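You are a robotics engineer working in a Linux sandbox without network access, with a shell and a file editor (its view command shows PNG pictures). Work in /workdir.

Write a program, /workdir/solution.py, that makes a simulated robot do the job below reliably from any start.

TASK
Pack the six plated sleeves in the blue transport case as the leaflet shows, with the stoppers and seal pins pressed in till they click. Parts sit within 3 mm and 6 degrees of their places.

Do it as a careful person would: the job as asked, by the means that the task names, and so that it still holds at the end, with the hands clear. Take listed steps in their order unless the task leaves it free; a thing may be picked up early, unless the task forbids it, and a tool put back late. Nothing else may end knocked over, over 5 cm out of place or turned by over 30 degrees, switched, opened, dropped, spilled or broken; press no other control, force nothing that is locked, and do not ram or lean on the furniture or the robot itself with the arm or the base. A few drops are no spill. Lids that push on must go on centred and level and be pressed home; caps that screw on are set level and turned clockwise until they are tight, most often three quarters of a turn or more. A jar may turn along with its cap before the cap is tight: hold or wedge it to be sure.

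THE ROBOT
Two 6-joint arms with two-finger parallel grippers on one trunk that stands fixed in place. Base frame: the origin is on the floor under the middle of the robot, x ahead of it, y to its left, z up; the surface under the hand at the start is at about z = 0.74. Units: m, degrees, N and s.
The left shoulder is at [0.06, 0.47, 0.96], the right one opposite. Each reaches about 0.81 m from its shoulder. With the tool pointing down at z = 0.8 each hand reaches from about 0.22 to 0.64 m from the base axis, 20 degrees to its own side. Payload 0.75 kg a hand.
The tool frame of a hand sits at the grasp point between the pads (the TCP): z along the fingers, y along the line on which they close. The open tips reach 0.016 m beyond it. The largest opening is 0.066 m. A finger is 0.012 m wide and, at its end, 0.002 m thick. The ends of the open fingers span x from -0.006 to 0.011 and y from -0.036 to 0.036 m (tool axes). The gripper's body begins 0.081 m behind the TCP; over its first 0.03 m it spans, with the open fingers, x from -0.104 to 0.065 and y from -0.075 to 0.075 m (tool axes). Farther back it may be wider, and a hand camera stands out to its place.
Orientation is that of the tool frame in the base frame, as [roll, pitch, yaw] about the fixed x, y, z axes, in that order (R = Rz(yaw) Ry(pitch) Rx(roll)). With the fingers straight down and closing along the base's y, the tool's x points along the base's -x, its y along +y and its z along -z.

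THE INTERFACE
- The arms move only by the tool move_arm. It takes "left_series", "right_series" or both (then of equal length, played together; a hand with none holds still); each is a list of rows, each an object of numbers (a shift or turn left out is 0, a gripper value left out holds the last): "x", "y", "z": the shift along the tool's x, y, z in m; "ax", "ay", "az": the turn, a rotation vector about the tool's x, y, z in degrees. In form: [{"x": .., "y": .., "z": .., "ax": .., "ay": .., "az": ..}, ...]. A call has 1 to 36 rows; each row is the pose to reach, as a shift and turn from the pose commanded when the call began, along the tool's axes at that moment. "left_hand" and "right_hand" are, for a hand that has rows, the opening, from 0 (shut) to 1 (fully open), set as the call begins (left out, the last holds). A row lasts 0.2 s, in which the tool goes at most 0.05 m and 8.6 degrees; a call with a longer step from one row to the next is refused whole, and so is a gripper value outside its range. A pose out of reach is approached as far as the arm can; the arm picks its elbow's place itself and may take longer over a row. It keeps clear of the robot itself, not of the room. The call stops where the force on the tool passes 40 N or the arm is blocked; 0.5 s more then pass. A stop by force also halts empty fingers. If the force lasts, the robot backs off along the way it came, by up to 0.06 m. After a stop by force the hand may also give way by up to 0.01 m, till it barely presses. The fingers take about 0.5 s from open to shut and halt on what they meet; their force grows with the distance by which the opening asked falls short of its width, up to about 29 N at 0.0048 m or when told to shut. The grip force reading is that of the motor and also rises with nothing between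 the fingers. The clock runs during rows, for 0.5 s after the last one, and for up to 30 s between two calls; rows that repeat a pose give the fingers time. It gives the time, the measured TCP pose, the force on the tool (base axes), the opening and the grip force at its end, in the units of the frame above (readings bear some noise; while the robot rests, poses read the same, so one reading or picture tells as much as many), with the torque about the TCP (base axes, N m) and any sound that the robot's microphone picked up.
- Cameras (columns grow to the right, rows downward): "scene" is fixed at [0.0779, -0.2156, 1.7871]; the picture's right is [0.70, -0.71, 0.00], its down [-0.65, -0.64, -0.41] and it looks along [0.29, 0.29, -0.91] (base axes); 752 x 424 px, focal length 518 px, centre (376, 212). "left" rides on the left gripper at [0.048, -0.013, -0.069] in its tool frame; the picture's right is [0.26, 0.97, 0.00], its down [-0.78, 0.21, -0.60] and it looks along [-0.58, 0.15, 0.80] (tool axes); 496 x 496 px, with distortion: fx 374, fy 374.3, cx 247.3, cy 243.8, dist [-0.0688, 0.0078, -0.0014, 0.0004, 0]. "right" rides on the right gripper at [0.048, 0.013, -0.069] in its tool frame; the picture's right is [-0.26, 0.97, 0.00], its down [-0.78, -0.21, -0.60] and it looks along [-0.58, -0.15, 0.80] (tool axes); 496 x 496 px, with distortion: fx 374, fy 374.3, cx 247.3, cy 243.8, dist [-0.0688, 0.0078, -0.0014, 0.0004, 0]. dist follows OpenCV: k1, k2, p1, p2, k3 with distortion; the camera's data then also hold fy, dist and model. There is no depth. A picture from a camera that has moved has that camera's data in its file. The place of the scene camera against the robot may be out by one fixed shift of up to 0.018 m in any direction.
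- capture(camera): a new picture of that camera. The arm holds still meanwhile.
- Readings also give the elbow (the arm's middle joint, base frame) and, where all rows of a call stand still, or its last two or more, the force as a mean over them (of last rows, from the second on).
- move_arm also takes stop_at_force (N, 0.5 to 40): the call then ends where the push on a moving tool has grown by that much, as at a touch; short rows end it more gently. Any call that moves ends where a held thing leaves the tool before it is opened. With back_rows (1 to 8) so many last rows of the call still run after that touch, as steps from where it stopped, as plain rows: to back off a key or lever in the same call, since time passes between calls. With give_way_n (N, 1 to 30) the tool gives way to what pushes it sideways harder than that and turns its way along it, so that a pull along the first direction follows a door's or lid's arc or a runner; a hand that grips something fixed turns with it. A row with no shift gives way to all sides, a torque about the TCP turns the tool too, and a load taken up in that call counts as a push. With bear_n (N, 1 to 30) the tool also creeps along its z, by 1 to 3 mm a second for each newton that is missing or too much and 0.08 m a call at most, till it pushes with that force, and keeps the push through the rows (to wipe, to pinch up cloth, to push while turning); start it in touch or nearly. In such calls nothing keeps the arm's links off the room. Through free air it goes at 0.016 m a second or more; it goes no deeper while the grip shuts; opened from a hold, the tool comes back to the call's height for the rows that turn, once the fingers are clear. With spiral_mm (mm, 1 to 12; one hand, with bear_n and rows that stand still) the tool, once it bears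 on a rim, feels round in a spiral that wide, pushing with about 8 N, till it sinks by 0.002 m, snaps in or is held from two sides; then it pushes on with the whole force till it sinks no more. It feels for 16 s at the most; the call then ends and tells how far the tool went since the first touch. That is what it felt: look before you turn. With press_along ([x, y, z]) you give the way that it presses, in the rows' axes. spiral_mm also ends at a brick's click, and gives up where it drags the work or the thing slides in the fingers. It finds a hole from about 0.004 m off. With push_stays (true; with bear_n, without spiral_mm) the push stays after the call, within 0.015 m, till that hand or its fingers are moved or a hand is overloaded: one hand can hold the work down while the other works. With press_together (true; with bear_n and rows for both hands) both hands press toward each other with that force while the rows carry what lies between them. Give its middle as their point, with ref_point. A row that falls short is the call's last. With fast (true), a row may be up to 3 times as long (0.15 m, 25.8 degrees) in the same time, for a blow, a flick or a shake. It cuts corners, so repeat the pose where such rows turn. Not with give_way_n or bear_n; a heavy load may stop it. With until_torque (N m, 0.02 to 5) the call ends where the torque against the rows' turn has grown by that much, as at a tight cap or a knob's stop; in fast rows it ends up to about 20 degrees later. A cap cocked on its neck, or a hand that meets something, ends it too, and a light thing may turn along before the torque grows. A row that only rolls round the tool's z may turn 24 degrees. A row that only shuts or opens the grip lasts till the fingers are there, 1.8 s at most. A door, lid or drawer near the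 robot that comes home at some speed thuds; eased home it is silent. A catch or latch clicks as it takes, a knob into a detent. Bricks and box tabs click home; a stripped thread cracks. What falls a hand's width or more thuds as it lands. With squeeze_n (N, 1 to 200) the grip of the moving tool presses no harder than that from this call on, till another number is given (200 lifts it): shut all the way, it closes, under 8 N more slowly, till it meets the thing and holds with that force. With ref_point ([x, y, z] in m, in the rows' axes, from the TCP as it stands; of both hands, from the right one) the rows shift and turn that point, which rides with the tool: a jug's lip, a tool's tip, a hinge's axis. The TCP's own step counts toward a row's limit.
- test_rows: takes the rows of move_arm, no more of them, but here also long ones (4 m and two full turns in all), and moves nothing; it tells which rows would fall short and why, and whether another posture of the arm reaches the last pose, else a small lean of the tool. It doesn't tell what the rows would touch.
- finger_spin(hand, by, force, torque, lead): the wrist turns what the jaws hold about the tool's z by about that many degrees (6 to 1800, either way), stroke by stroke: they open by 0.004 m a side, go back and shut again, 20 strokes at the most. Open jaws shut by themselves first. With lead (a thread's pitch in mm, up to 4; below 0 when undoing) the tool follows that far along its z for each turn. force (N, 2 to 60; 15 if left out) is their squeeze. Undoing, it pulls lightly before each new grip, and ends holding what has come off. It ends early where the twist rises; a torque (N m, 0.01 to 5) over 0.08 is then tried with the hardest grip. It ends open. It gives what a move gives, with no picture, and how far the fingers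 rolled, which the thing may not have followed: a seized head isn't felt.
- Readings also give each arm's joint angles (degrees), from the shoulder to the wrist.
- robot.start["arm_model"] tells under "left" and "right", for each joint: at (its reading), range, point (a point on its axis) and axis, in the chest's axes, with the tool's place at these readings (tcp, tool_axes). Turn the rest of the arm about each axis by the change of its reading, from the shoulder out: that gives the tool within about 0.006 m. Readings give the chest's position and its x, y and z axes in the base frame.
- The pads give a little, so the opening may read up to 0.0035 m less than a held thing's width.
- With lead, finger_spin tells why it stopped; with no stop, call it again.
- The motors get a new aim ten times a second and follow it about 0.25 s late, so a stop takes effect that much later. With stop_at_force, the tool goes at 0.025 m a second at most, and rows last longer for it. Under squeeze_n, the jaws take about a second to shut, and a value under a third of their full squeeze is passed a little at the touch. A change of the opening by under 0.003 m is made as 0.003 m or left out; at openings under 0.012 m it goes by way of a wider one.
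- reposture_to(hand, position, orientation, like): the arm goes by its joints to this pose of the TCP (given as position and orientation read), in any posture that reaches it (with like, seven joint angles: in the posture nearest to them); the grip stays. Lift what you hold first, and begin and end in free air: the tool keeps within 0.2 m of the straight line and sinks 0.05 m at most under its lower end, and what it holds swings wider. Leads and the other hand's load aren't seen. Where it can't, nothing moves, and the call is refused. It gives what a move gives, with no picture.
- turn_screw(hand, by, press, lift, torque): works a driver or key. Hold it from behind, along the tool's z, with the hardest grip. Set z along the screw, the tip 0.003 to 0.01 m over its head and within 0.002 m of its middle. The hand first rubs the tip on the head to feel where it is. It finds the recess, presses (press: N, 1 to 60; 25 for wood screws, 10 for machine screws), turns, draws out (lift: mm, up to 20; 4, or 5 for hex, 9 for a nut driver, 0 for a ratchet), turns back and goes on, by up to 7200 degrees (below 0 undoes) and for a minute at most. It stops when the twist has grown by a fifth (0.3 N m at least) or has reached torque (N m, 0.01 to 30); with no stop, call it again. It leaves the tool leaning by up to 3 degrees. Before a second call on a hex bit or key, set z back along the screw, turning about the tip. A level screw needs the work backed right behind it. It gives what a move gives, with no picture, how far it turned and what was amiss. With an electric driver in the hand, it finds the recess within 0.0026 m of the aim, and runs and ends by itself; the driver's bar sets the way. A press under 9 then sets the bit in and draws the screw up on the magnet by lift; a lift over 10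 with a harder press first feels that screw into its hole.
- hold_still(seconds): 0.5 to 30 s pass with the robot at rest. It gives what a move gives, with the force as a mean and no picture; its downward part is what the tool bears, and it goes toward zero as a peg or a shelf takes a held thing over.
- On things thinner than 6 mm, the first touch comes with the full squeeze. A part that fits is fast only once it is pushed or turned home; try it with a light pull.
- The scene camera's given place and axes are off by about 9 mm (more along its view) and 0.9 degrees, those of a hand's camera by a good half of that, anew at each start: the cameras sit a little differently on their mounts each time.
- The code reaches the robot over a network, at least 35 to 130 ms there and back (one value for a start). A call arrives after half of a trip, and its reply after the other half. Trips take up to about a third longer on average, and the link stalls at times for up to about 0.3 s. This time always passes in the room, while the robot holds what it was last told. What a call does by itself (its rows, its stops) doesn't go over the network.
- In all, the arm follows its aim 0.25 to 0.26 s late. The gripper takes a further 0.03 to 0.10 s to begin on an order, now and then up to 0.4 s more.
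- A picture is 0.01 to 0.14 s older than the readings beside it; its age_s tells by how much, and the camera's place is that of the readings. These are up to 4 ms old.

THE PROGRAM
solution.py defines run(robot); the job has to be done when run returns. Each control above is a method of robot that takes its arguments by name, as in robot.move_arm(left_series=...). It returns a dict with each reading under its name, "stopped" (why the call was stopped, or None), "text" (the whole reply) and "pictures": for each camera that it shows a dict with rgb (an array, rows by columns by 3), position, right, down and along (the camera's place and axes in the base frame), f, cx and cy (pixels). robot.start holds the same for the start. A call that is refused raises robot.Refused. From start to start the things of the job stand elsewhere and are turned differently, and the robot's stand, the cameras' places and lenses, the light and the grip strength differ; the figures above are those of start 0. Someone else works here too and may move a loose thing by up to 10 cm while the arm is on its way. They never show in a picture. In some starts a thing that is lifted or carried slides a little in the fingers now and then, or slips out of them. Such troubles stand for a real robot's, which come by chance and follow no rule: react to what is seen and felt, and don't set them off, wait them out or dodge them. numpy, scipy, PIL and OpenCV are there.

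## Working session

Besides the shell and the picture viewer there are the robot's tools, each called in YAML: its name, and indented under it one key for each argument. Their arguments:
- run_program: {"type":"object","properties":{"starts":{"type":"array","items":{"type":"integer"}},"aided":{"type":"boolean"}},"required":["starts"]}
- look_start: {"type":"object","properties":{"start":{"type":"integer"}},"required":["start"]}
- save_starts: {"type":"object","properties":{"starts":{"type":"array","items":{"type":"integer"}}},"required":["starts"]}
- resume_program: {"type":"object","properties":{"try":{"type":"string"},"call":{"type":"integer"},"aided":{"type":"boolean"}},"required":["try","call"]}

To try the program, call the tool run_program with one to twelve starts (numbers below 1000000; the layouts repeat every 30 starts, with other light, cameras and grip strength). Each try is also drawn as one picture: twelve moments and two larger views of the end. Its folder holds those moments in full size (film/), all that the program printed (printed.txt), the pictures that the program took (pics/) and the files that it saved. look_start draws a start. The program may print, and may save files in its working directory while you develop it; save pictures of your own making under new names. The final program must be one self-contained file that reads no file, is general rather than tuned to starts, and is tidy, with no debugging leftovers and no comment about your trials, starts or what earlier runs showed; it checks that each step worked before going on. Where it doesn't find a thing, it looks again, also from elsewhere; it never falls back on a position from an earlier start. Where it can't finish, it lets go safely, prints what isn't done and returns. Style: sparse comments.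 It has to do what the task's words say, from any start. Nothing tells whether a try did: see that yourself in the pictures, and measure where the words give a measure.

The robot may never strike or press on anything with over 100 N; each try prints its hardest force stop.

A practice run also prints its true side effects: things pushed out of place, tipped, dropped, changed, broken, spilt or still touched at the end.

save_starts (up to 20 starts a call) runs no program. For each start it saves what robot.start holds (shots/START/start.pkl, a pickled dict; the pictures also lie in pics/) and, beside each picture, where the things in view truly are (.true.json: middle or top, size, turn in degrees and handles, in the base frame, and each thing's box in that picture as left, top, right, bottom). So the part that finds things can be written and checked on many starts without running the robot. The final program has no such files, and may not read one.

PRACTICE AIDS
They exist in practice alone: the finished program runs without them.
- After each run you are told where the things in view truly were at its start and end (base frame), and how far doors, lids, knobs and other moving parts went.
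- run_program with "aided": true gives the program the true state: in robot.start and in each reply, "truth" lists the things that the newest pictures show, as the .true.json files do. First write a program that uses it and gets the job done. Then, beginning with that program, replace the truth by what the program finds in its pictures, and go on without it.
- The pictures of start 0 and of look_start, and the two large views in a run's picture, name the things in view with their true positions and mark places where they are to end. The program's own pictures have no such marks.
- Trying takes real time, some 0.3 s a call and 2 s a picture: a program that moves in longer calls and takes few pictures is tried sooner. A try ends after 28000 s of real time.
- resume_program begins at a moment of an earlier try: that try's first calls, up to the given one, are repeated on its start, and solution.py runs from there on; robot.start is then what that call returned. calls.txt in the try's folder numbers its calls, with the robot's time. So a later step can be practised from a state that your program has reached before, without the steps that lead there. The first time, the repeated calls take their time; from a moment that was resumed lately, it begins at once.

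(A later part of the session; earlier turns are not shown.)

```bash
cd /workdir && ls && wc -l src/*.py && cat mk.sh && cat src/a_geom.py src/b_arm.py
```

```text
__pycache__
calib.pkl
devtools.py
e.py
ed.py
hull.npy
jt.py
lagfit.py
lay.py
load.py
map.py
mk.sh
mkscenes.py
mon.sh
mon.txt
old
ov.py
pics
runs
rv.py
s1.txt
s2.txt
sheet.py
shots
sim.py
solution.py
src
st.sh
start0
t1.py
t10.py
t12.py
t13.py
t14.py
t15.py
t16.py
t17.py
t18.py
t19.py
t2.py
t20.py
t21.py
t22.py
t23.py
t24.py
t25.py
t26.py
t27.py
t28.py
t29.py
t3.py
t30.py
t31.py
t32.py
t33.py
t34.py
t35.py
t36.py
t37.py
t4.py
t40.py
t41.py
t42.py
t43.py
t44.py
tops.pkl
v
wrists.npy
   118 src/a_geom.py
   259 src/b_arm.py
   108 src/c_shapes.py
   328 src/d_vision.py
    81 src/dev.py
     6 src/e10.py
    16 src/e11.py
    21 src/e12.py
    18 src/e13.py
    18 src/e14.py
    22 src/e15.py
    28 src/e16.py
    83 src/e_space.py
   274 src/f_scene.py
   175 src/g_plan.py
   264 src/h_work.py
   403 src/i_job.py
  2222 total
#!/bin/bash
# mk.sh [experiment [run call]]
cd /workdir/src; cat [a-z]_*.py ${1:+dev.py $1.py} > ../solution.py
if [ -n "$1" ]; then python3 - "$2" "$3" >> ../solution.py <<'PY'
import sys,glob,pickle,base64
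if sys.argv[1]:
    a,*b=sys.argv[1].split('_')
    m=pickle.load(open(glob.glob('/workdir/runs/%03d_*%s'%(int(a),'start'+b[0] if b else ''))[0]+'/log.pkl','rb'))['marks']; n=int(sys.argv[2])
    print('RESUME=(%d,%r)'%(n,base64.b64encode(pickle.dumps(m[n],2)).decode()))
else: print('RESUME=None')
PY
fi
python3 -m py_compile ../solution.py
"""Packs the plated sleeves into the transport case, step by step as the leaflet shows."""
import functools
import heapq

import cv2
import numpy as np
from scipy.optimize import least_squares
from scipy.spatial import ConvexHull
from scipy.spatial.transform import Rotation

TABLE = 0.74
MM = 0.001
norm = np.linalg.norm


class Trouble(Exception):
    """A step could not be done."""


class Stuck(Trouble):
    """No grasp leads on from how things stand."""


class Missing(Trouble):
    """A search of the whole table was in vain."""


class Lost(Trouble):
    """A part is not where it was thought to be."""

    def __init__(self, part, dropped=False):
        super().__init__(f'the {part.shape.name} slipped from the hand' if dropped else f'lost sight of the {part.shape.name}')
        self.part, self.dropped = part, dropped


# ---------------------------------------------------------------- geometry

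def pose(R=np.eye(3), p=(0, 0, 0)):
    R, p = np.asarray(R, float), np.asarray(p, float)
    T = np.zeros(np.broadcast_shapes(R.shape[:-2], p.shape[:-1]) + (4, 4))
    T[..., :3, :3], T[..., :3, 3], T[..., 3, 3] = R, p, 1
    return T


def shift(x=0, y=0, z=0):
    return pose(p=np.stack(np.broadcast_arrays(x, y, z), -1))


def turn(axis, degrees):
    a = np.radians(degrees)
    i, j = {'x': (1, 2), 'y': (2, 0), 'z': (0, 1)}[axis]
    T = np.tile(np.eye(4), np.shape(a) + (1, 1))
    T[..., i, i] = T[..., j, j] = np.cos(a)
    T[..., j, i], T[..., i, j] = np.sin(a), -np.sin(a)
    return T


def inv(T):
    R = np.swapaxes(T[..., :3, :3], -1, -2)
    return pose(R, -(R @ T[..., :3, 3:])[..., 0])


def apply(T, X):
    X = np.asarray(X, float)
    if X.ndim == 1:
        return T[..., :3, :3] @ X + T[..., :3, 3]
    return X @ np.swapaxes(T[..., :3, :3], -1, -2) + T[..., None, :3, 3]


def twist(x):
    x = np.asarray(x, float)
    return pose(Rotation.from_rotvec(x[..., 3:]).as_matrix(), x[..., :3])


def untwist(T):
    return np.concatenate([T[..., :3, 3], Rotation.from_matrix(T[..., :3, :3]).as_rotvec()], -1)


def adjoint(T):
    A = np.kron(np.eye(2), T[:3, :3])
    A[:3, 3:] = np.cross(T[:3, 3], T[:3, :3].T).T
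    return A


def spread(mm, degrees):
    """Covariance of a pose from its standard deviations."""
    return np.diag(np.r_[np.broadcast_to(mm, 3) * MM, np.radians(np.broadcast_to(degrees, 3))] ** 2)


def about(point, degrees):
    """A turn round the vertical through a point."""
    return pose(p=point) @ turn('z', degrees) @ pose(p=-np.asarray(point))


def on_table(x, y, yaw=0, z=0):
    return shift(x, y, TABLE + z) @ turn('z', yaw)


def yaw_of(T):
    return np.degrees(np.arctan2(T[..., 1, 0], T[..., 0, 0]))


def lean_of(T):
    return np.degrees(np.arccos(np.clip(T[..., 2, 2], -1, 1)))


def wrap(degrees, period=360):
    return (degrees + period / 2) % period - period / 2


def grid(*axes):
    return [a.ravel() for a in np.meshgrid(*axes, indexing='ij')]


def aim(azimuth, tilt):
    """Tool pointing down, then swung by tilt towards azimuth, its camera behind."""
    return turn('z', azimuth) @ turn('y', 180 - np.asarray(tilt, float))


# ---------------------------------------------------------------- arms

LIMITS = np.array([[-170, 170], [-60, 70], [20, 160], [-105, 105], [7, 122], [-170, 170]], float)
STIFFNESS = np.array([1.5, 4.0, 4.0, 0.86, 1.6, 0.4])
FRICTION = np.array([0.11, 0.69, 0.28, 0.07, 0.07, 0.03])
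OPENING, SHUT, STRETCHED = 0.066, 0.0008, 50


class Arm:
    """Kinematics, calibration and friction-compensated motion of one arm."""

    def __init__(self, robot, side):
        self.robot, self.side = robot, side
        self.sign = 1 if side == 'left' else -1
        model = robot.start['arm_model'][side]
        points = np.array(model['point'])
        self.shoulder = points[1] + robot.start['chest position']
        upper = points[3] - points[1]
        self.upper = norm(upper)
        self.crank = np.degrees(np.arctan2(norm(upper[:2]), upper[2])) - model['at'][1]
        self.fore, self.hand = norm(points[5] - points[3]), norm(points[5] - model['tcp'])
        self.note(robot.start)
        self.mount = inv(self.fk(self.q)) @ camera_pose(robot.start['pictures'][side])
        self.calibrate(np.zeros(21))
        self.lag = np.array([-FRICTION, FRICTION])
        self.load, self.grasp, self.choice = None, None, None
        self.woods, self.parked, self.snaps = [], False, 0
        self.command, self.in_step = self.q + self.droop(self.q), False

    def calibrate(self, x):
        self.calibration, self.offset, self.flex = x, x[:6], x[18:]
        self.flange = twist(x[6:12])
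        self.base = shift(*self.shoulder) @ twist(x[12:18]) @ shift(*-self.shoulder)

    def frames(self, q):
        q = np.moveaxis(np.asarray(q, float), -1, 0)
        f1 = shift(*self.shoulder) @ turn('z', q[0])
        f2 = f1 @ turn('y', q[1] + self.crank)
        f3 = f2 @ shift(z=self.upper) @ turn('y', q[2] - self.crank - 90)
        f4 = f3 @ shift(self.fore) @ turn('x', q[3])
        f5 = f4 @ turn('y', q[4])
        return f1, f2, f3, f4, f5, f5 @ turn('x', q[5]) @ shift(self.hand) @ turn('y', 90)

    def fk(self, q):
        return self.frames(q)[5]

    def ik(self, T):
        w = T[..., :3, 3] - self.hand * T[..., :3, 2] - self.shoulder
        r, d = norm(w[..., :2], axis=-1), norm(w, axis=-1)
        a, b = self.upper, self.fore
        bend = np.arccos(np.clip((d * d - a * a - b * b) / (2 * a * b), -1, 1))
        rise = np.arctan2(r, w[..., 2]) - np.arctan2(b * np.sin(bend), a + b * np.cos(bend))
        q1, q2, q3 = np.degrees([np.arctan2(w[..., 1], w[..., 0]), rise, bend])
        q2, q3 = q2 - self.crank, q3 + self.crank
        W = inv(turn('z', q1) @ turn('y', q2 + q3 - 90)) @ T @ turn('y', -90)
        wrist = np.degrees([np.arctan2(W[..., 1, 0], -W[..., 2, 0]), np.arccos(np.clip(W[..., 0, 0], -1, 1)),
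                            np.arctan2(W[..., 0, 1], W[..., 0, 2])])
        return np.stack([q1, q2, q3, *wrist], -1)

    def sag(self, q):
        error = np.zeros(np.shape(q)) + self.offset
        pitch = np.radians(np.cumsum(np.asarray(q)[..., [1, 2, 4]], -1))
        error[..., [1, 2, 4]] += self.flex * (np.sin(pitch) - [0.5, 0.9, 0.2])
        return error

    def tool(self, q=None):
        q = self.q if q is None else q
        return self.base @ self.fk(q + self.sag(q)) @ self.flange

    def joints(self, T):
        q = self.ik(inv(self.base) @ T @ inv(self.flange))
        return q - self.sag(q - self.offset)

    def climb(self, T, heights):
        """Joint angles up from a pose, drawn towards the shoulder where the arm would stretch too far."""
        T, full = shift(z=heights) @ T, self.upper + self.fore
        wrist = T[:, :3, 3] - self.hand * T[:, :3, 2] - self.shoulder
        span = np.clip(norm(wrist[0]), 0.955 * full, 0.996 * full)
        excess = np.maximum(1 - np.sqrt(np.maximum(span ** 2 - wrist[:, 2] ** 2, 0)) / norm(wrist[:, :2], axis=1), 0)
        return np.clip(self.joints(shift(-wrist[:, 0] * excess, -wrist[:, 1] * excess) @ T), *LIMITS.T)

    def jacobian(self, q, point):
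        """Motion of a point of the tool, in m and rad per rad."""
        frames = self.frames(q)
        axes = np.array([f[:3, k] for f, k in zip(frames, (2, 1, 1, 0, 1, 2))])
        at = apply(frames[5], point)
        return np.vstack([np.cross(axes, at - np.array([f[:3, 3] for f in frames])).T, axes.T])

    @staticmethod
    def slack(q):
        return np.minimum(q - LIMITS[:, 0], LIMITS[:, 1] - q).min(-1)

    def headroom(self, T):
        """How far the wrist keeps off the robot's own stand."""
        wrist = apply(T, [0, 0, -self.hand])
        return wrist[..., 2] - 0.915 + np.maximum(wrist[..., 0] - 0.19, 0)

    def note(self, reply):
        get = lambda name: reply[f'{self.side}_{name}']
        R = Rotation.from_euler('xyz', get('orientation'), degrees=True).as_matrix()
        self.q = self.ik(pose(R, get('position')))
        self.width, self.force, self.reading = get('grip_width'), np.array(get('ft_force')), list(get('joint angles'))
        self.cramped = any(words in reply.get('text', '') for words in ('leant on', "robot's body"))

    def droop(self, q):
        """The lead that the joints need to bear the arm and its load."""
        weight = self.load.shape.weight if self.load else 0
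        own = np.array([0, -0.41 - 1.2 * np.sin(np.radians(q[1] + self.crank)), -0.44, 0, -0.09, -0.12])
        return own + weight * self.jacobian(q, (0, 0, 0))[2] / STIFFNESS

    def sync(self):
        """Gives the controller an absolute aim, so that its relative rows are known exactly."""
        T = self.fk(self.command)
        try:
            reply = self.robot.reposture_to(hand=self.side, position=T[:3, 3].tolist(), like=self.reading,
                                            orientation=Rotation.from_matrix(T[:3, :3]).as_euler('xyz', degrees=True).tolist())
        except self.robot.Refused:
            return
        self.note(reply)
        self.in_step = not reply['stopped']

    def send(self, commands, width=None, **options):
        """Plays commanded joint angles as rows; tells whether all of them ran."""
        rows, last = [], self.command
        for q in commands:
            fine = self.fk(np.linspace(last, q, 9))
            step = 8 * norm(untwist(inv(fine[:-1]) @ fine[1:]).reshape(8, 2, 3), axis=2).max(0)
            # In a stretched arm, the friction of a quick shoulder reads as a blow.
            pace = [12, 0.5 if min(q[2], last[2]) < STRETCHED - 1 else 12, 12, 12, 12, 12]
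            n = int(max(step[0] / 0.046, np.degrees(step[1]) / 8, max(abs(q - last) / pace))) + 1
            rows += list(np.linspace(last, q, n + 1)[1:])
            last = q
        if width is not None:
            options[f'{self.side}_hand'] = float(np.clip(width / OPENING, 0, 1))
        while rows:
            steps = untwist(inv(self.fk(self.command)) @ self.fk(rows[:36]))
            steps[:, 3:] = np.degrees(steps[:, 3:])
            n = max(1, int(np.cumprod(norm(steps[:, 3:], axis=1) < 150).sum()))
            series = [dict(zip(('x', 'y', 'z', 'ax', 'ay', 'az'), s.tolist())) for s in steps[:n]]
            reply = self.robot.move_arm(**{f'{self.side}_series': series}, **options)
            self.note(reply)
            self.snaps += 'snap' in reply['text']
            self.command, rows = rows[n - 1], rows[n:]
            short = reply['stopped'] or 'out of reach' in reply['text']
            if short:
                self.command, self.in_step = self.q if reply['stopped'] else self.q + self.droop(self.q), False
            if self.load and (self.width < SHUT or 'left the tool' in reply['text']):
                part, self.load = self.load, None
                part.pose = self.tool() @ self.grasp
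                raise Lost(part, dropped=True)
            if short:
                return False
        return True

    def follow(self, path, learn=True, wiggle=True, **options):
        """Runs through joint angles, leading each joint by its friction lag."""
        before, last, lead = self.q, self.q, self.command - self.q - self.droop(self.q)
        commands, way = [], np.zeros(6)
        for q in path:
            moves = abs(q - last) > 0.03
            way = np.where(moves, np.sign(q - last), way)
            lead = np.where(moves, np.where(way > 0, self.lag[1], self.lag[0]), lead)
            last = np.where(moves, q, last)
            commands.append(last + lead + self.droop(last))
        # A slight roll before the end makes the controller take even the smallest step.
        done = self.send(commands[:-1] + [commands[-1] + [0, 0, 0, 0, 0, 1.2 * wiggle]] + commands[-1:] * 2, **options)
        if done and learn:
            miss = np.where(way != 0, last - self.q, 0)
            slid = (way * (self.q - before) > 0.08) | (abs(last - before) > 1) | (way * miss > 0)
            self.lag += np.clip(miss * slid, -0.5, 0.5) * np.where([way < 0, way > 0], 0.4, 0.15)
        return done

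    def nudge(self, q, **options):
        done = self.follow([q], **options)
        if self.cramped:
            raise Stuck(f'the {self.side} arm has no room')
        return done

    def line(self, T, step=0.012, **options):
        """Straight move of the tool."""
        here = self.tool()
        d = untwist(inv(here) @ T)
        n = int(max(norm(d[:3]) / step, np.degrees(norm(d[3:])) / (step * 200))) + 1
        return self.follow(self.joints(here @ twist(np.outer(ease(n), d))), **options)

    def settle(self, T, point, mm=(0.45, 0.45, 1.2), degrees=0.8, tries=10):
        """Nudges the joints till a point of the tool and its turn are where T has them."""
        scale = np.r_[np.array(mm) * MM, np.radians(np.broadcast_to(degrees, 3))]
        for k in range(tries):
            here = self.tool()
            error = np.r_[apply(T, point) - apply(here, point), untwist(T @ inv(here))[3:]] / scale
            if abs(error).max() < 1 + 0.12 * k:
                break
            J = self.jacobian(self.q, point) * np.radians(1) / scale[:, None]
            cost = np.array([8, 12, 8, 1, 1, 1.]) ** 2 / max(1, abs(error).max() / 2) ** 2
            dq = np.linalg.solve(J.T @ J + np.diag(cost), J.T @ error)
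            idle = abs(dq) < [0.05, 0.08, 0.06, 0.04, 0.04, 0.1]
            dq = np.linalg.solve(J.T @ J + np.diag(cost + idle * 1e6), J.T @ error)
            if not self.nudge(self.q + dq):
                break
        dbg('    settle', k, error * scale * [1e3, 1e3, 1e3, 57, 57, 57])

    def height(self, T, point):
        return (apply(self.tool(), point) - apply(T, point))[2]

    def lower(self, T, point, step=0.004, force=5.5):
        """Comes down on a pose by short steps, so that any touch is light; gives the height left."""
        left, stalls, trim = self.height(T, point), 0, np.zeros(6)
        while left > MM and stalls < (1 if self.force[2] > force else 4):
            wanted = min(step, left)
            q = self.joints(shift(z=left - wanted) @ T)
            self.nudge(q + trim, learn=False, wiggle=False)
            trim += 0.45 * (q - self.q)
            left, before = self.height(T, point), left
            stalls = stalls + 1 if before - left < 0.25 * wanted else 0
            dbg('    lower', (apply(self.tool(), point) - apply(T, point)) * 1e3, 'Fz', self.force[2])
        return left

    def press(self, point, depth):
        """Pushes a point of the tool straight down, harder step by step, till something snaps."""
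        start, trim = self.tool(), np.zeros(6)
        for force in np.arange(4, 36, 3):
            moved = apply(self.tool(), point) - apply(start, point)
            if self.snaps or norm(moved[:2]) > 0.004 or moved[2] < -depth:
                break
            wanted = self.joints(shift(z=moved[2]) @ start)
            trim += 0.7 * (wanted - self.q)
            load = -force * self.jacobian(self.q, point)[2] / STIFFNESS
            lead = self.droop(self.q) + self.lag.mean(0) + np.clip(load * 4, -1, 1) * (self.lag[1] - self.lag[0]) / 2
            if not self.send([np.clip(wanted + lead + load + trim, *LIMITS.T)] * 2):
                break
        dbg('    press', force, (apply(self.tool(), point) - apply(start, point)) * 1e3, 'F', self.force, self.snaps)
        self.send(np.linspace(self.command, self.q + self.droop(self.q) + self.lag.mean(0), 5)[1:])

    def grip(self, width, **options):
        return self.send([self.command] * 2, width, **options)


def folded(path, elbow):
    """A path that goes on to bend a stretched arm; shoulder and elbow never turn against each other, as their friction would read as a blow."""
    bend = elbow - path[-1, 2]
    for way in ([0, -0.67, 0, 0, 0.67, 0], [0, 0.15, 1, 0, -1.15, 0]) if bend > 2 else ():
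        path = np.vstack([path, path[-1] + np.outer(ease(int(bend / 2.5) + 1), way) * bend])
    return np.clip(path, *LIMITS.T)


def ease(n):
    """n or a few more fractions that rise gently from 0 to 1."""
    if n < 3:
        return np.arange(1, n + 1) / n
    speed = np.cumsum(np.r_[0.35, 0.7, np.ones(n - 1), 0.7, 0.35, 0.12])
    return speed / speed[-1]


def camera_pose(picture):
    axes = np.array([picture['right'], picture['down'], picture['along']]).T
    return pose(Rotation.from_matrix(axes).as_matrix(), picture['position'])
```

```bash
cd /workdir && cat src/c_shapes.py src/d_vision.py
```

```text
# ---------------------------------------------------------------- shapes (given in mm)

def box(x, y, z):
    """Corners of a box; a single number is a half-width."""
    return np.array(grid(*[(-a, a) if np.isscalar(a) else a for a in (x, y, z)]), float).T


def lathe(*profile, sides=40):
    a = (np.arange(sides) + 0.5) * 2 * np.pi / sides
    return np.vstack([np.c_[r * np.cos(a), r * np.sin(a), np.full(sides, z)] for r, z in profile])


def rounded(x, y, z, radius):
    ball = lathe(*[(radius * np.cos(a), radius * np.sin(a)) for a in np.radians((-75, -45, -15, 15, 45, 75))], sides=12)
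    return np.where(ball > 0, [x, y, z[1]], [-x, -y, z[0]]) + ball - radius * np.sign(ball)


def mirrored(solid, axis):
    return [solid, solid * np.where(np.arange(3) == axis, -1, 1)]


class Shape:
    """Convex solids: those that show the shape's colour, and plain ones that only hide and collide."""

    def __init__(self, name, colour, solids, plain=(), weight=0):
        self.name, self.colour, self.weight = name, colour, weight
        self.solids, self.plain = [s * MM for s in solids], [s * MM for s in plain]
        self.planes = [np.unique(ConvexHull(s).equations.round(6), axis=0) for s in self.solids + self.plain]
        self.corners = np.vstack(self.solids + self.plain)
        self.centre = (self.corners.min(0) + self.corners.max(0)) / 2
        self.radius = norm(self.corners - self.centre, axis=1).max()
        self.rests, self.falls, self.perches = [], [], []


class Part:
    """A thing at a place: on its own in the base frame, or packed and then in the frame of its holder."""

    def __init__(self, shape, place, holder=None):
        self.shape, self.place, self.holder = shape, place, holder
        self.patches, self.failures, self.merit = None, 0, 0

    @property
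    def pose(self):
        return self.holder.pose @ self.place if self.holder else self.place

    @pose.setter
    def pose(self, where):
        self.place = inv(self.holder.pose) @ where if self.holder else where

    @property
    def centre(self):
        return apply(self.pose, self.shape.centre)

    @property
    def fallen(self):
        return all(abs(lean_of(self.pose) - lean_of(rest)) > 30 for rest in self.shape.rests[:1])


def finger_solids(width):
    blade = np.vstack([box((-1.4, 8.8), (0, 1.7), (16,)), box((-21.3, 20.7), (5.7, 26.2), (-40.5,))])
    knuckle = lathe((9.5, 7), (9.5, 26), sides=20)[:, [0, 2, 1]] + [19.5, 0, -51]
    root = box((-26, 22), (6.5, 27), (-62, -41))
    return [s for solid in (blade, knuckle, root) for s in mirrored(solid * MM + [0, width * 0.505, 0], 1)]


CASE = Shape('case', 'blue', [
    box(68.7, 46.2, (0, 3)),
    *mirrored(np.vstack([box((66, 69), 44.6, (0, 34.8)), box((66, 67.15), 44.5, (40,))]), 0),
    *mirrored(np.vstack([box(66.9, (43.5, 46.4), (0, 34.8)), box(66.9, (43.5, 44.5), (40,))]), 1),
    *mirrored(box((66, 68.7), 46.2, (0, 20)), 0),
    *mirrored(box((68, 73), 46.45, (16.7, 19.7)), 0), *mirrored(box(69, (46, 50.6), (16.7, 19.7)), 1),
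    *mirrored(box((68, 109), 11.6, (0, 20)), 0)], weight=2)
LONG = Shape('long divider', 'white', [
    *mirrored(np.vstack([box((24.5, 65.5), 1.5, (0, 31)), box((26.4, 65.5), 1.5, (34,))]), 0),
    np.vstack([box(20.5, 1.5, (0, 31)), box(18.6, 1.5, (34,))]), box(65.5, 1.5, (0, 17))])
SHORT = Shape('short divider', 'white', [
    *mirrored(np.vstack([box((2, 43), 1.5, (3, 34)), box((3.9, 43), 1.5, (0,))]), 0), box(43, 1.5, (17, 34))])
SLEEVE = Shape('sleeve', 'gold', [lathe((16.3, 0), (17.05, 0.7), (17.05, 57.4), (16.4, 58))], weight=1.4)
BORE = Shape('bore', 'dark', [lathe((11, 56.9), (11, 57))])
STOPPER = Shape('stopper', 'green', [lathe((9.7, 0), (10.3, 2), (10.3, 10.5)), lathe((15.05, 10.5), (15.05, 11.6)),
                                     lathe((6.7, 11.6), (6.7, 25.3), (6, 26))])
HOOD = Shape('hood', 'blue', [rounded(35, 8, (64, 88), 3), *mirrored(box((73, 109.3), 11.6, (0, 3.7)), 0),
                              *mirrored(box((73, 75), 11.6, (0, 18)), 0)], [box(73.2, 50.3, (0, 64.5))], weight=1.6)
CLOSED = Shape('case', 'blue', [s / MM for s in CASE.solids] + [s / MM + [0, 0, 20] for s in HOOD.solids], [HOOD.plain[0] / MM + [0, 0, 20]])
PIN = Shape('seal pin', 'red', [lathe((8.95, 15), (8.95, 31.4), (7, 33.1), sides=12), lathe((2.2, 0), (3.9, 1.8), (3.9, 15))])
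RACK = Shape('rack', 'brown', [box(75.1, 50.1, (0, 18))])
BLOCK = Shape('pin block', 'brown', [box(40, 15, (0, 20))])
LEAFLET = Shape('leaflet', 'white', [np.vstack([box((0, 130), 210, (0,)), box((115, 130), 210, (265,))])])

DIVIDERS = LONG, SHORT
SMALL = SLEEVE, STOPPER, PIN
ORDER = LONG, SHORT, SLEEVE, STOPPER, HOOD, PIN


def resting(shape, *turns, yaws=(0,)):
    """Poses in which a shape stands on z = 0."""
    return [turn('z', yaw) @ shift(z=-apply(T, shape.corners)[:, 2].min()) @ T for T in turns for yaw in yaws]


UPRIGHT, ON_SIDE, UPSIDE_DOWN = turn('y', (0, 90, 180))
for kind in (CASE, CLOSED, HOOD, RACK, BLOCK):
    kind.rests = resting(kind, UPRIGHT, yaws=range(0, 180, 10))
SLEEVE.rests, SLEEVE.falls = resting(SLEEVE, UPRIGHT), resting(SLEEVE, ON_SIDE, yaws=range(0, 360, 20))
SLEEVE.perches = [shift(z=z) @ rest for z in (0, 0.02, 0.038) for rest in resting(SLEEVE, *turn('y', (25, 48, 70, 90)), yaws=range(0, 360, 30))]
STOPPER.rests, STOPPER.falls = resting(STOPPER, UPRIGHT), resting(STOPPER, *turn('y', (62, 121.4)), yaws=range(0, 360, 30))
PIN.rests, PIN.falls = resting(PIN, ON_SIDE, yaws=range(0, 360, 20)), resting(PIN, UPSIDE_DOWN)


# ---------------------------------------------------------------- pictures

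COLOURS = {
    'blue': lambda u, v, light: (v - 0.5 * u - np.clip(0.4 + 0.6 * light, 0.53, 0.66)) / 0.15,
    'green': lambda u, v, light: np.minimum(-u - 0.36, 0.35 - v) / 0.15,
    'red': lambda u, v, light: (u - 0.45) / 0.15,
    'gold': lambda u, v, light: np.minimum(-v - 1.6 * u - 0.13, u + 0.3) / 0.08,
    'brown': lambda u, v, light: np.min([u - 0.055, 0.4 - u, (v + 1.6 * u + 0.1) / 2], 0) / 0.035,
    'wood': lambda u, v, light: np.minimum(0.16 - np.hypot(u, v), (light - 0.55) / 2) / 0.05,
    'black': lambda u, v, light: (0.6 - light) / 0.1,
    'dark': lambda u, v, light: (0.33 - light) / 0.1,
    'white': lambda u, v, light: np.min([v - 0.11, 0.66 - v + 0.5 * u, 0.05 - u, (light - 0.42) / 2], 0) / 0.07,
}
BORDER = 14


def sample(image, uv):
    uv = uv.astype(np.float32)
    return cv2.remap(image, uv[..., 0], uv[..., 1], cv2.INTER_LINEAR)


def chroma(rgb):
    logs = np.log(np.maximum(rgb, 0) + 4)
    return logs[..., 0] - logs[..., 1], logs[..., 2] - logs[..., 1]


def wood_colour(image):
    """Chroma and brightness of the table top in a picture that shows much of it."""
    pixels = image[::3, ::3].reshape(-1, 3)
    pixels = pixels[pixels.max(1) > 60]
    uv = np.array(chroma(pixels)).T
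    counts, us, vs = np.histogram2d(*uv.T, (18, 22), [[-0.02, 0.34], [-0.58, -0.14]])
    i, j = np.unravel_index(cv2.GaussianBlur(counts, (0, 0), 1).argmax(), counts.shape)
    near = norm(uv - [us[i] + 0.01, vs[j] + 0.01], axis=1) < 0.06
    return np.r_[np.median(uv[near], 0), np.median(pixels[near, 1])] if near.sum() > 1500 else None


class View:
    """An undistorted picture of a hand camera."""

    def __init__(self, arm, picture, of_fingers=False):
        self.arm, self.q = arm, arm.q
        self.focal = np.array([picture['f'], picture['fy']])
        self.middle = np.array([picture['cx'], picture['cy']]) + BORDER
        K = np.array([[picture['f'], 0, picture['cx']], [0, picture['fy'], picture['cy']], [0, 0, 1]])
        rows, columns = picture['rgb'].shape[:2]
        mx, my = cv2.initUndistortRectifyMap(K, np.array(picture['dist'], float), None, K + np.outer([BORDER, BORDER, 0], [0, 0, 1]),
                                             (columns + 2 * BORDER, rows + 2 * BORDER), cv2.CV_32FC1)
        self.image = cv2.GaussianBlur(cv2.remap(picture['rgb'], mx, my, cv2.INTER_CUBIC).astype(np.float32), (0, 0), 0.7)
        self.free = ((mx > 1) & (my > 1) & (mx < columns - 2) & (my < rows - 2)).astype(np.float32)
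        if not of_fingers:
            self.free[cv2.dilate(self.paint(finger_solids(arm.width), inv(arm.mount)), np.ones((9, 9))) > 0] = 0
        wood = wood_colour(self.image)
        if wood is not None:
            arm.woods.append(wood)
        self.update()

    def update(self):
        self.pose = self.arm.tool(self.q) @ self.arm.mount
        self.from_world = inv(self.pose)

    def pixels(self, C):
        return C[..., :2] / np.maximum(C[..., 2:], 1e-3) * self.focal + self.middle

    def ground(self, uv, z):
        ray = self.pose[:3, :3] @ np.r_[(uv - self.middle) / self.focal, 1]
        return self.pose[:3, 3] + ray * (z - self.pose[2, 3]) / min(ray[2], -0.05)

    def paint(self, solids, T, scale=1):
        mask = np.zeros(self.free[::scale, ::scale].shape, np.uint8)
        for solid in solids:
            uv = np.clip(self.pixels(apply(T, solid)) / scale, -2e4, 2e4)
            cv2.fillConvexPoly(mask, cv2.convexHull(np.round(uv * 16).astype(np.int32)), 1, shift=4)
        return mask

    def score(self, colour, rgb):
        """From -1 to 1: how surely these pixels have that colour."""
        wood = np.median(self.arm.woods, 0)
        u, v = chroma(rgb)
        return np.clip(COLOURS[colour](u - wood[0], v - wood[1], rgb[..., 1] / wood[2]), -1, 1)

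    def contour(self, shape, T, step=4):
        """Points of the shape on its outline, and the outline's normals in the picture."""
        hulls, points, normals, owners = [], [], [], []
        for solid in shape.solids:
            C = apply(T, solid)
            if C[:, 2].min() < 0.008:
                continue
            uv = self.pixels(C)
            i = cv2.convexHull(uv.astype(np.float32), returnPoints=False)[:, 0]
            j = np.roll(i, -1)
            length = norm(uv[j] - uv[i], axis=1) + 1e-9
            n = (uv[j] - uv[i])[:, ::-1] * [1, -1] / length[:, None]
            n *= np.sign((n * (uv[i] - uv[i].mean(0))).sum())
            run = np.r_[0, np.cumsum(length)]
            t = np.arange(step / 2, run[-1], step)
            e = np.searchsorted(run, t) - 1
            a = (t - run[e]) / length[e]
            a = a * C[i[e], 2] / (a * C[i[e], 2] + (1 - a) * C[j[e], 2])
            points.append(solid[i[e]] + (solid[j[e]] - solid[i[e]]) * a[:, None])
            normals.append(n[e])
            owners.append(np.full(len(e), len(hulls)))
            hulls.append((n, (n * uv[i]).sum(1)))
        if not hulls:
            return np.zeros((0, 3)), np.zeros((0, 2))
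        X, N, owner = map(np.concatenate, (points, normals, owners))
        uv = self.pixels(apply(T, X))
        keep = self.shows(uv)
        X, N, owner, outside = X[keep], N[keep], owner[keep], (uv + 2 * N)[keep]
        keep = np.ones(len(X), bool)
        for k, (n, d) in enumerate(hulls):
            keep &= (owner == k) | ((outside @ n.T - d).max(1) > 0)
        return X[keep], N[keep]

    def shows(self, uv):
        i = np.clip(np.round(uv), 0, np.array(self.free.shape[::-1]) - 1).astype(int)
        return self.free[i[..., 1], i[..., 0]] * (i > 0).all(-1) > 0

    def covered(self, part):
        solids = [s for s in part.shape.solids + part.shape.plain if apply(self.from_world @ part.pose, s)[:, 2].max() > 0.02]
        return cv2.dilate(self.paint(solids, self.from_world @ part.pose, 2), np.ones((5, 5))) > 0

    def guess(self, shape, rest, uv, area, signed):
        """Slides a resting pose over a patch: how well it matches, and where."""
        middle = apply(rest, shape.solids[0].mean(0))
        at = self.ground(uv, TABLE + middle[2])
        if not in_area(at):
            return None
        for _ in range(2):
            mask = self.paint(shape.solids, self.from_world @ shift(*(at - middle)) @ rest, 2)
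            if not 0.15 < area / max(mask.sum(), 1) < 5:
                return None
            template = 2.0 * mask - cv2.dilate(mask, np.ones((7, 7)))
            x, y, w, h = cv2.boundingRect((template != 0).astype(np.uint8))
            r = int(0.45 * max(w, h))
            window = np.pad(signed, r)[y:y + h + 2 * r, x:x + w + 2 * r]
            match = cv2.matchTemplate(window, template[y:y + h, x:x + w].astype(np.float32), cv2.TM_CCORR)
            uv = uv + 2 * (np.array(np.unravel_index(match.argmax(), match.shape))[::-1] - r)
            at = self.ground(uv, TABLE + middle[2])
        return (match.max(), shift(*(at - middle)) @ rest) if in_area(at) else None

    def edges(self, shape, where, others, reach):
        """Outline points with a colour edge nearby: points, normals, edge places and the number sought."""
        T = self.from_world @ where
        X, N = self.contour(shape, T)
        eye, P = self.pose[:3, 3], apply(where, X)
        keep = ~hidden(apply(inv(where), eye), X, shape.planes[len(shape.solids):], 0.0012)
        lone = keep.copy()
        for other in others:
            in_line = blocks(other, eye, eye + (P - eye) * 3, 0.0012)
            if in_line.any():
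                keep &= ~(in_line if other.shape.colour == shape.colour else blocks(other, eye, P, 0.0012))
                lone &= ~in_line | (other.shape.colour == 'blue')
        X, N, lone = X[keep], N[keep], lone[keep]
        if len(X) < 4:
            return X[:0], N[:0], np.zeros(0), 0
        uv, t = self.pixels(apply(T, X)), np.arange(-reach - 4, reach + 5)
        at = uv[:, None] + N[:, None] * t[:, None]
        rgb = sum(sample(self.image, at + k * N[:, None, ::-1] * [1, -1]) for k in (-1.2, 0, 1.2)) / 3
        windows = np.lib.stride_tricks.sliding_window_view
        free = windows(sample(self.free, at) > 0.99, 8, 1).all(2)
        steps = windows(self.score(shape.colour, rgb), 8, 1) @ np.repeat([1., -1.], 4) * free
        if shape.colour in ('gold', 'white', 'red'):
            against_case = windows(self.score('blue', rgb), 8, 1) @ np.repeat([-1., 1.], 4) * free
            steps = np.maximum(steps, against_case * lone[:, None])
        k, row = np.argmax(steps - 0.06 * abs(t[3:-4] + 0.5), 1), np.arange(len(X))
        good = steps[row, k] > 4.2
        run = rgb[row[:, None], k[:, None] + np.arange(8)]
        inner, outer = run[:, :2].mean(1), run[:, -2:].mean(1)
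        d = inner - outer - 0.7 * (inner - outer).mean(1, keepdims=True)
        share = ((run - outer[:, None]) * d[:, None]).sum(2) / (((inner - outer) * d).sum(1)[:, None] + 1e-6)
        edge = (N * uv).sum(1) + t[k] + np.clip(share, -0.3, 1.3).sum(1) - 0.5
        return X[good], N[good], edge[good], int((good | free[:, reach]).sum())


def in_area(point):
    return 0.2 < point[0] < 0.85 and abs(point[1]) < 0.68


def hidden(eye, ends, solids, margin):
    """Which lines of sight pass through any of the solids, given by their planes."""
    out = np.zeros(len(ends), bool)
    for planes in solids:
        a = planes[:, :3] @ eye + planes[:, 3] - margin
        b = ends @ planes[:, :3].T + planes[:, 3] - margin
        t = a / np.where(a == b, 1e-12, a - b)
        enter = np.where(a > 0, np.where(b < 0, t, 2), 0).max(1)
        out |= enter < np.where((b > 0) & (a <= 0), t, 1).min(1)
    return out


def blocks(part, eye, ends, margin):
    rays, towards = ends - eye, part.centre - eye
    t = np.clip(rays @ towards / (rays * rays).sum(1), 0, 1)
    near = norm(rays * t[:, None] - towards, axis=1) < part.shape.radius + margin
    if near.any():
        back = inv(part.pose)
        near[near] = hidden(apply(back, eye), apply(back, ends[near]), part.shape.planes, margin)
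    return near


class Fit:
    """Pose of a shape whose outline matches the views; doubt is the prior's covariance in the given frame."""

    def __init__(self, shape, where, views, others, frame, doubt, reaches=(16, 8, 4, 3), view_doubt=spread(0.3, 0.1)):
        x, local, prior = np.zeros(6), inv(frame) @ where, np.linalg.inv(doubt)
        for reach in reaches:
            found = [view.edges(shape, frame @ twist(x) @ local, others, reach) for view in views]
            sigma = max(reach / 4, 0.6)
            for _ in range(4):
                H, g, misses, moved = prior.copy(), prior @ x, [], twist(x) @ local
                for view, (X, N, edge, _) in zip(views, found):
                    T, P = view.from_world @ frame, apply(moved, X)
                    C = apply(T, P)
                    miss, pull = (N * view.pixels(C)).sum(1) - edge, N * view.focal
                    slope = np.c_[pull, -(pull * C[:, :2]).sum(1) / C[:, 2]] / C[:, 2:] @ T[:3, :3]
                    J = np.c_[slope, np.cross(P, slope)]
                    weighted = J.T * 0.2 / (sigma ** 2 + miss ** 2)
                    soften = np.linalg.inv(np.eye(6) + weighted @ J @ view_doubt)
                    H, g = H + soften @ weighted @ J, g + soften @ weighted @ miss
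                    misses.append(miss)
                x = untwist(twist(-np.linalg.solve(H, g)) @ twist(x))
        self.pose, self.change, self.doubt = frame @ twist(x) @ local, x, np.linalg.inv(H)
        self.information = H - prior
        self.sought = sum(f[3] for f in found)
        self.hits = int((abs(np.concatenate(misses)) < 1.3).sum())
        self.share, self.merit = self.hits / max(self.sought, 1), self.hits - 0.5 * self.sought
        self.absent = self.sought > (45 if shape in (CASE, CLOSED) else 24) and self.share < 0.35


def search(shape, views, known, verify, perched=False):
    """Yields fits for patches of the shape's colour that no known part explains."""
    for view in views:
        signed = (view.score(shape.colour, view.image) * view.free)[::2, ::2].astype(np.float32)
        for part in known:
            signed[view.covered(part)] = 0
        patches = cv2.morphologyEx((signed > 0.3).astype(np.uint8), cv2.MORPH_OPEN, np.ones((2, 2)))
        _, labels, stats, middles = cv2.connectedComponentsWithStats(patches)
        for k in 1 + np.argsort(-stats[1:, 4])[:12]:
            if stats[k, 4] < 12 or signed[labels == k].mean() < 0.3:
                continue
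            guesses = []
            for rests in [shape.perches[k::4] for k in range(4)] if perched else (shape.rests, shape.falls):
                tried = [view.guess(shape, rest, 2 * middles[k], stats[k, 4], signed) for rest in rests]
                guesses += sorted(filter(None, tried), key=lambda guess: -guess[0])[:4]
            fits = [verify(view, where) for score, where in guesses if score > 0.8 * max(guess[0] for guess in guesses)]
            if any(fits):
                best = max((fit for fit in fits if fit), key=lambda fit: fit.merit)
                signed[view.covered(Part(shape, best.pose))] = 0
                yield best


def wrong_way_up(sleeve, views, others):
    """Whether the cross holes and the groove, which lie by the castellated end, show in the sleeve's lower half."""
    angle, z = grid(np.arange(0, 360, 5), np.arange(4, 54.5, 0.5) * MM)
    outward = apply(turn('z', angle), [1, 0, 0])
    points, marks, count = apply(sleeve.pose, outward * 0.017 + np.outer(z, [0, 0, 1])), np.zeros(101), 1
    for view in views:
        rays, uv = view.pose[:3, 3] - points, view.pixels(apply(view.from_world, points))
        seen = view.shows(uv) & ((outward @ sleeve.pose[:3, :3].T * rays).sum(1) > 0.45 * norm(rays, axis=1))
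        for other in others:
            seen &= ~blocks(other, view.pose[:3, 3], points, 0.002)
        lines = np.log(sample(view.image[..., 1], uv.reshape(72, -1, 2)).clip(4))[seen.reshape(72, -1).all(1)]
        marks += np.clip(np.median(lines, 1, keepdims=True) - lines - 0.15, 0, 0.6).sum(0) if len(lines) else 0
        count += len(lines)
    dbg('   ends', marks[4:40].sum() / count, marks[-40:-4].sum() / count, count)
    return marks[4:40].sum() > marks[-40:-4].sum()


GROUND = np.stack(np.meshgrid(np.arange(0.1, 0.898, 0.004), np.arange(-0.7, 0.698, 0.004), [TABLE], indexing='ij'), -1)[:, :, 0]


def from_above(views, colour, excused=()):
    """Mean score of a colour over the plane of the table; what the excused parts cover counts faintly in its favour."""
    total, count = 0, 0.01
    for view in views:
        uv = np.clip(view.pixels(apply(view.from_world, GROUND)), 0, 999)
        score, weight = view.score(colour, sample(view.image, uv)), 1.0 * view.shows(uv)
        if excused:
            covered = sample(np.any([view.covered(part) for part in excused], 0).astype(np.float32), uv / 2) > 0
            score[covered], weight[covered] = 1, 0.1 * weight[covered]
        total, count = total + weight * score, count + weight
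    return (total / count).astype(np.float32)


# ---------------------------------------------------------------- calibration

CALIBRATION_DOUBT = np.r_[0.8, 0.8, 0.8, 2.5, 2.5, 2.5, [0.0012] * 3, 0.004, 0.009, 0.004, [0.002] * 3, [0.003] * 3, [0.3] * 3]


def calibrate(arms, sightings, place):
    """Fits both arms' errors and the case's place (x, y, yaw) to sightings of it; gives the place and the misses."""
    def misses(z):
        out = [z[:42] / np.tile(CALIBRATION_DOUBT, 2)]
        for arm, x in zip(arms, z[:42].reshape(2, -1)):
            arm.calibrate(x)
            mine = [s[1:] for s in sightings if s[0] is arm]
            if mine:
                q, seen, weight = map(np.array, zip(*mine))
                error = untwist(inv(arm.tool(q) @ arm.mount @ seen) @ on_table(*z[42:]))
                error = (weight @ error[..., None])[..., 0]
                out.append((error / (1 + (error ** 2).sum(1, keepdims=True) / 25) ** 0.25).ravel())
        return np.concatenate(out)

    scale = np.r_[CALIBRATION_DOUBT, CALIBRATION_DOUBT, 0.01, 0.01, 2]
    start = np.r_[arms[0].calibration, arms[1].calibration, place]
    best = least_squares(lambda z: misses(z * scale), start / scale, method='lm', xtol=1e-5, ftol=1e-5).x * scale
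    return best[42:], norm(misses(best)[42:].reshape(-1, 6), axis=1)


def sighting(view, fit):
    soft = fit.information @ np.linalg.inv(np.eye(6) + spread(0.25, 0.12) @ fit.information)
    values, vectors = np.linalg.eigh((soft + soft.T) / 2)
    return view.arm, view.q, view.from_world @ fit.pose, np.sqrt(np.maximum(values, 0))[:, None] * vectors.T


def find_mount(arm, views):
    """Fits the camera's place on the hand to the outline of the fingers."""
    doubt = spread((6, 6, 10), 0.5)
    for k, (view, width) in enumerate(views + views):
        fingers = Shape('fingers', 'black', [s / MM for s in finger_solids(width)[:4]])
        fit = Fit(fingers, view.pose @ inv(arm.mount), [view], [], view.pose, doubt,
                  (48, 24, 12, 6, 3) if k == 0 else (12, 6, 3), spread(0.15, 0.03))
        if fit.hits > 60:
            arm.mount, doubt = inv(fit.pose) @ view.pose, fit.doubt
    return doubt[0, 0] < MM ** 2
```

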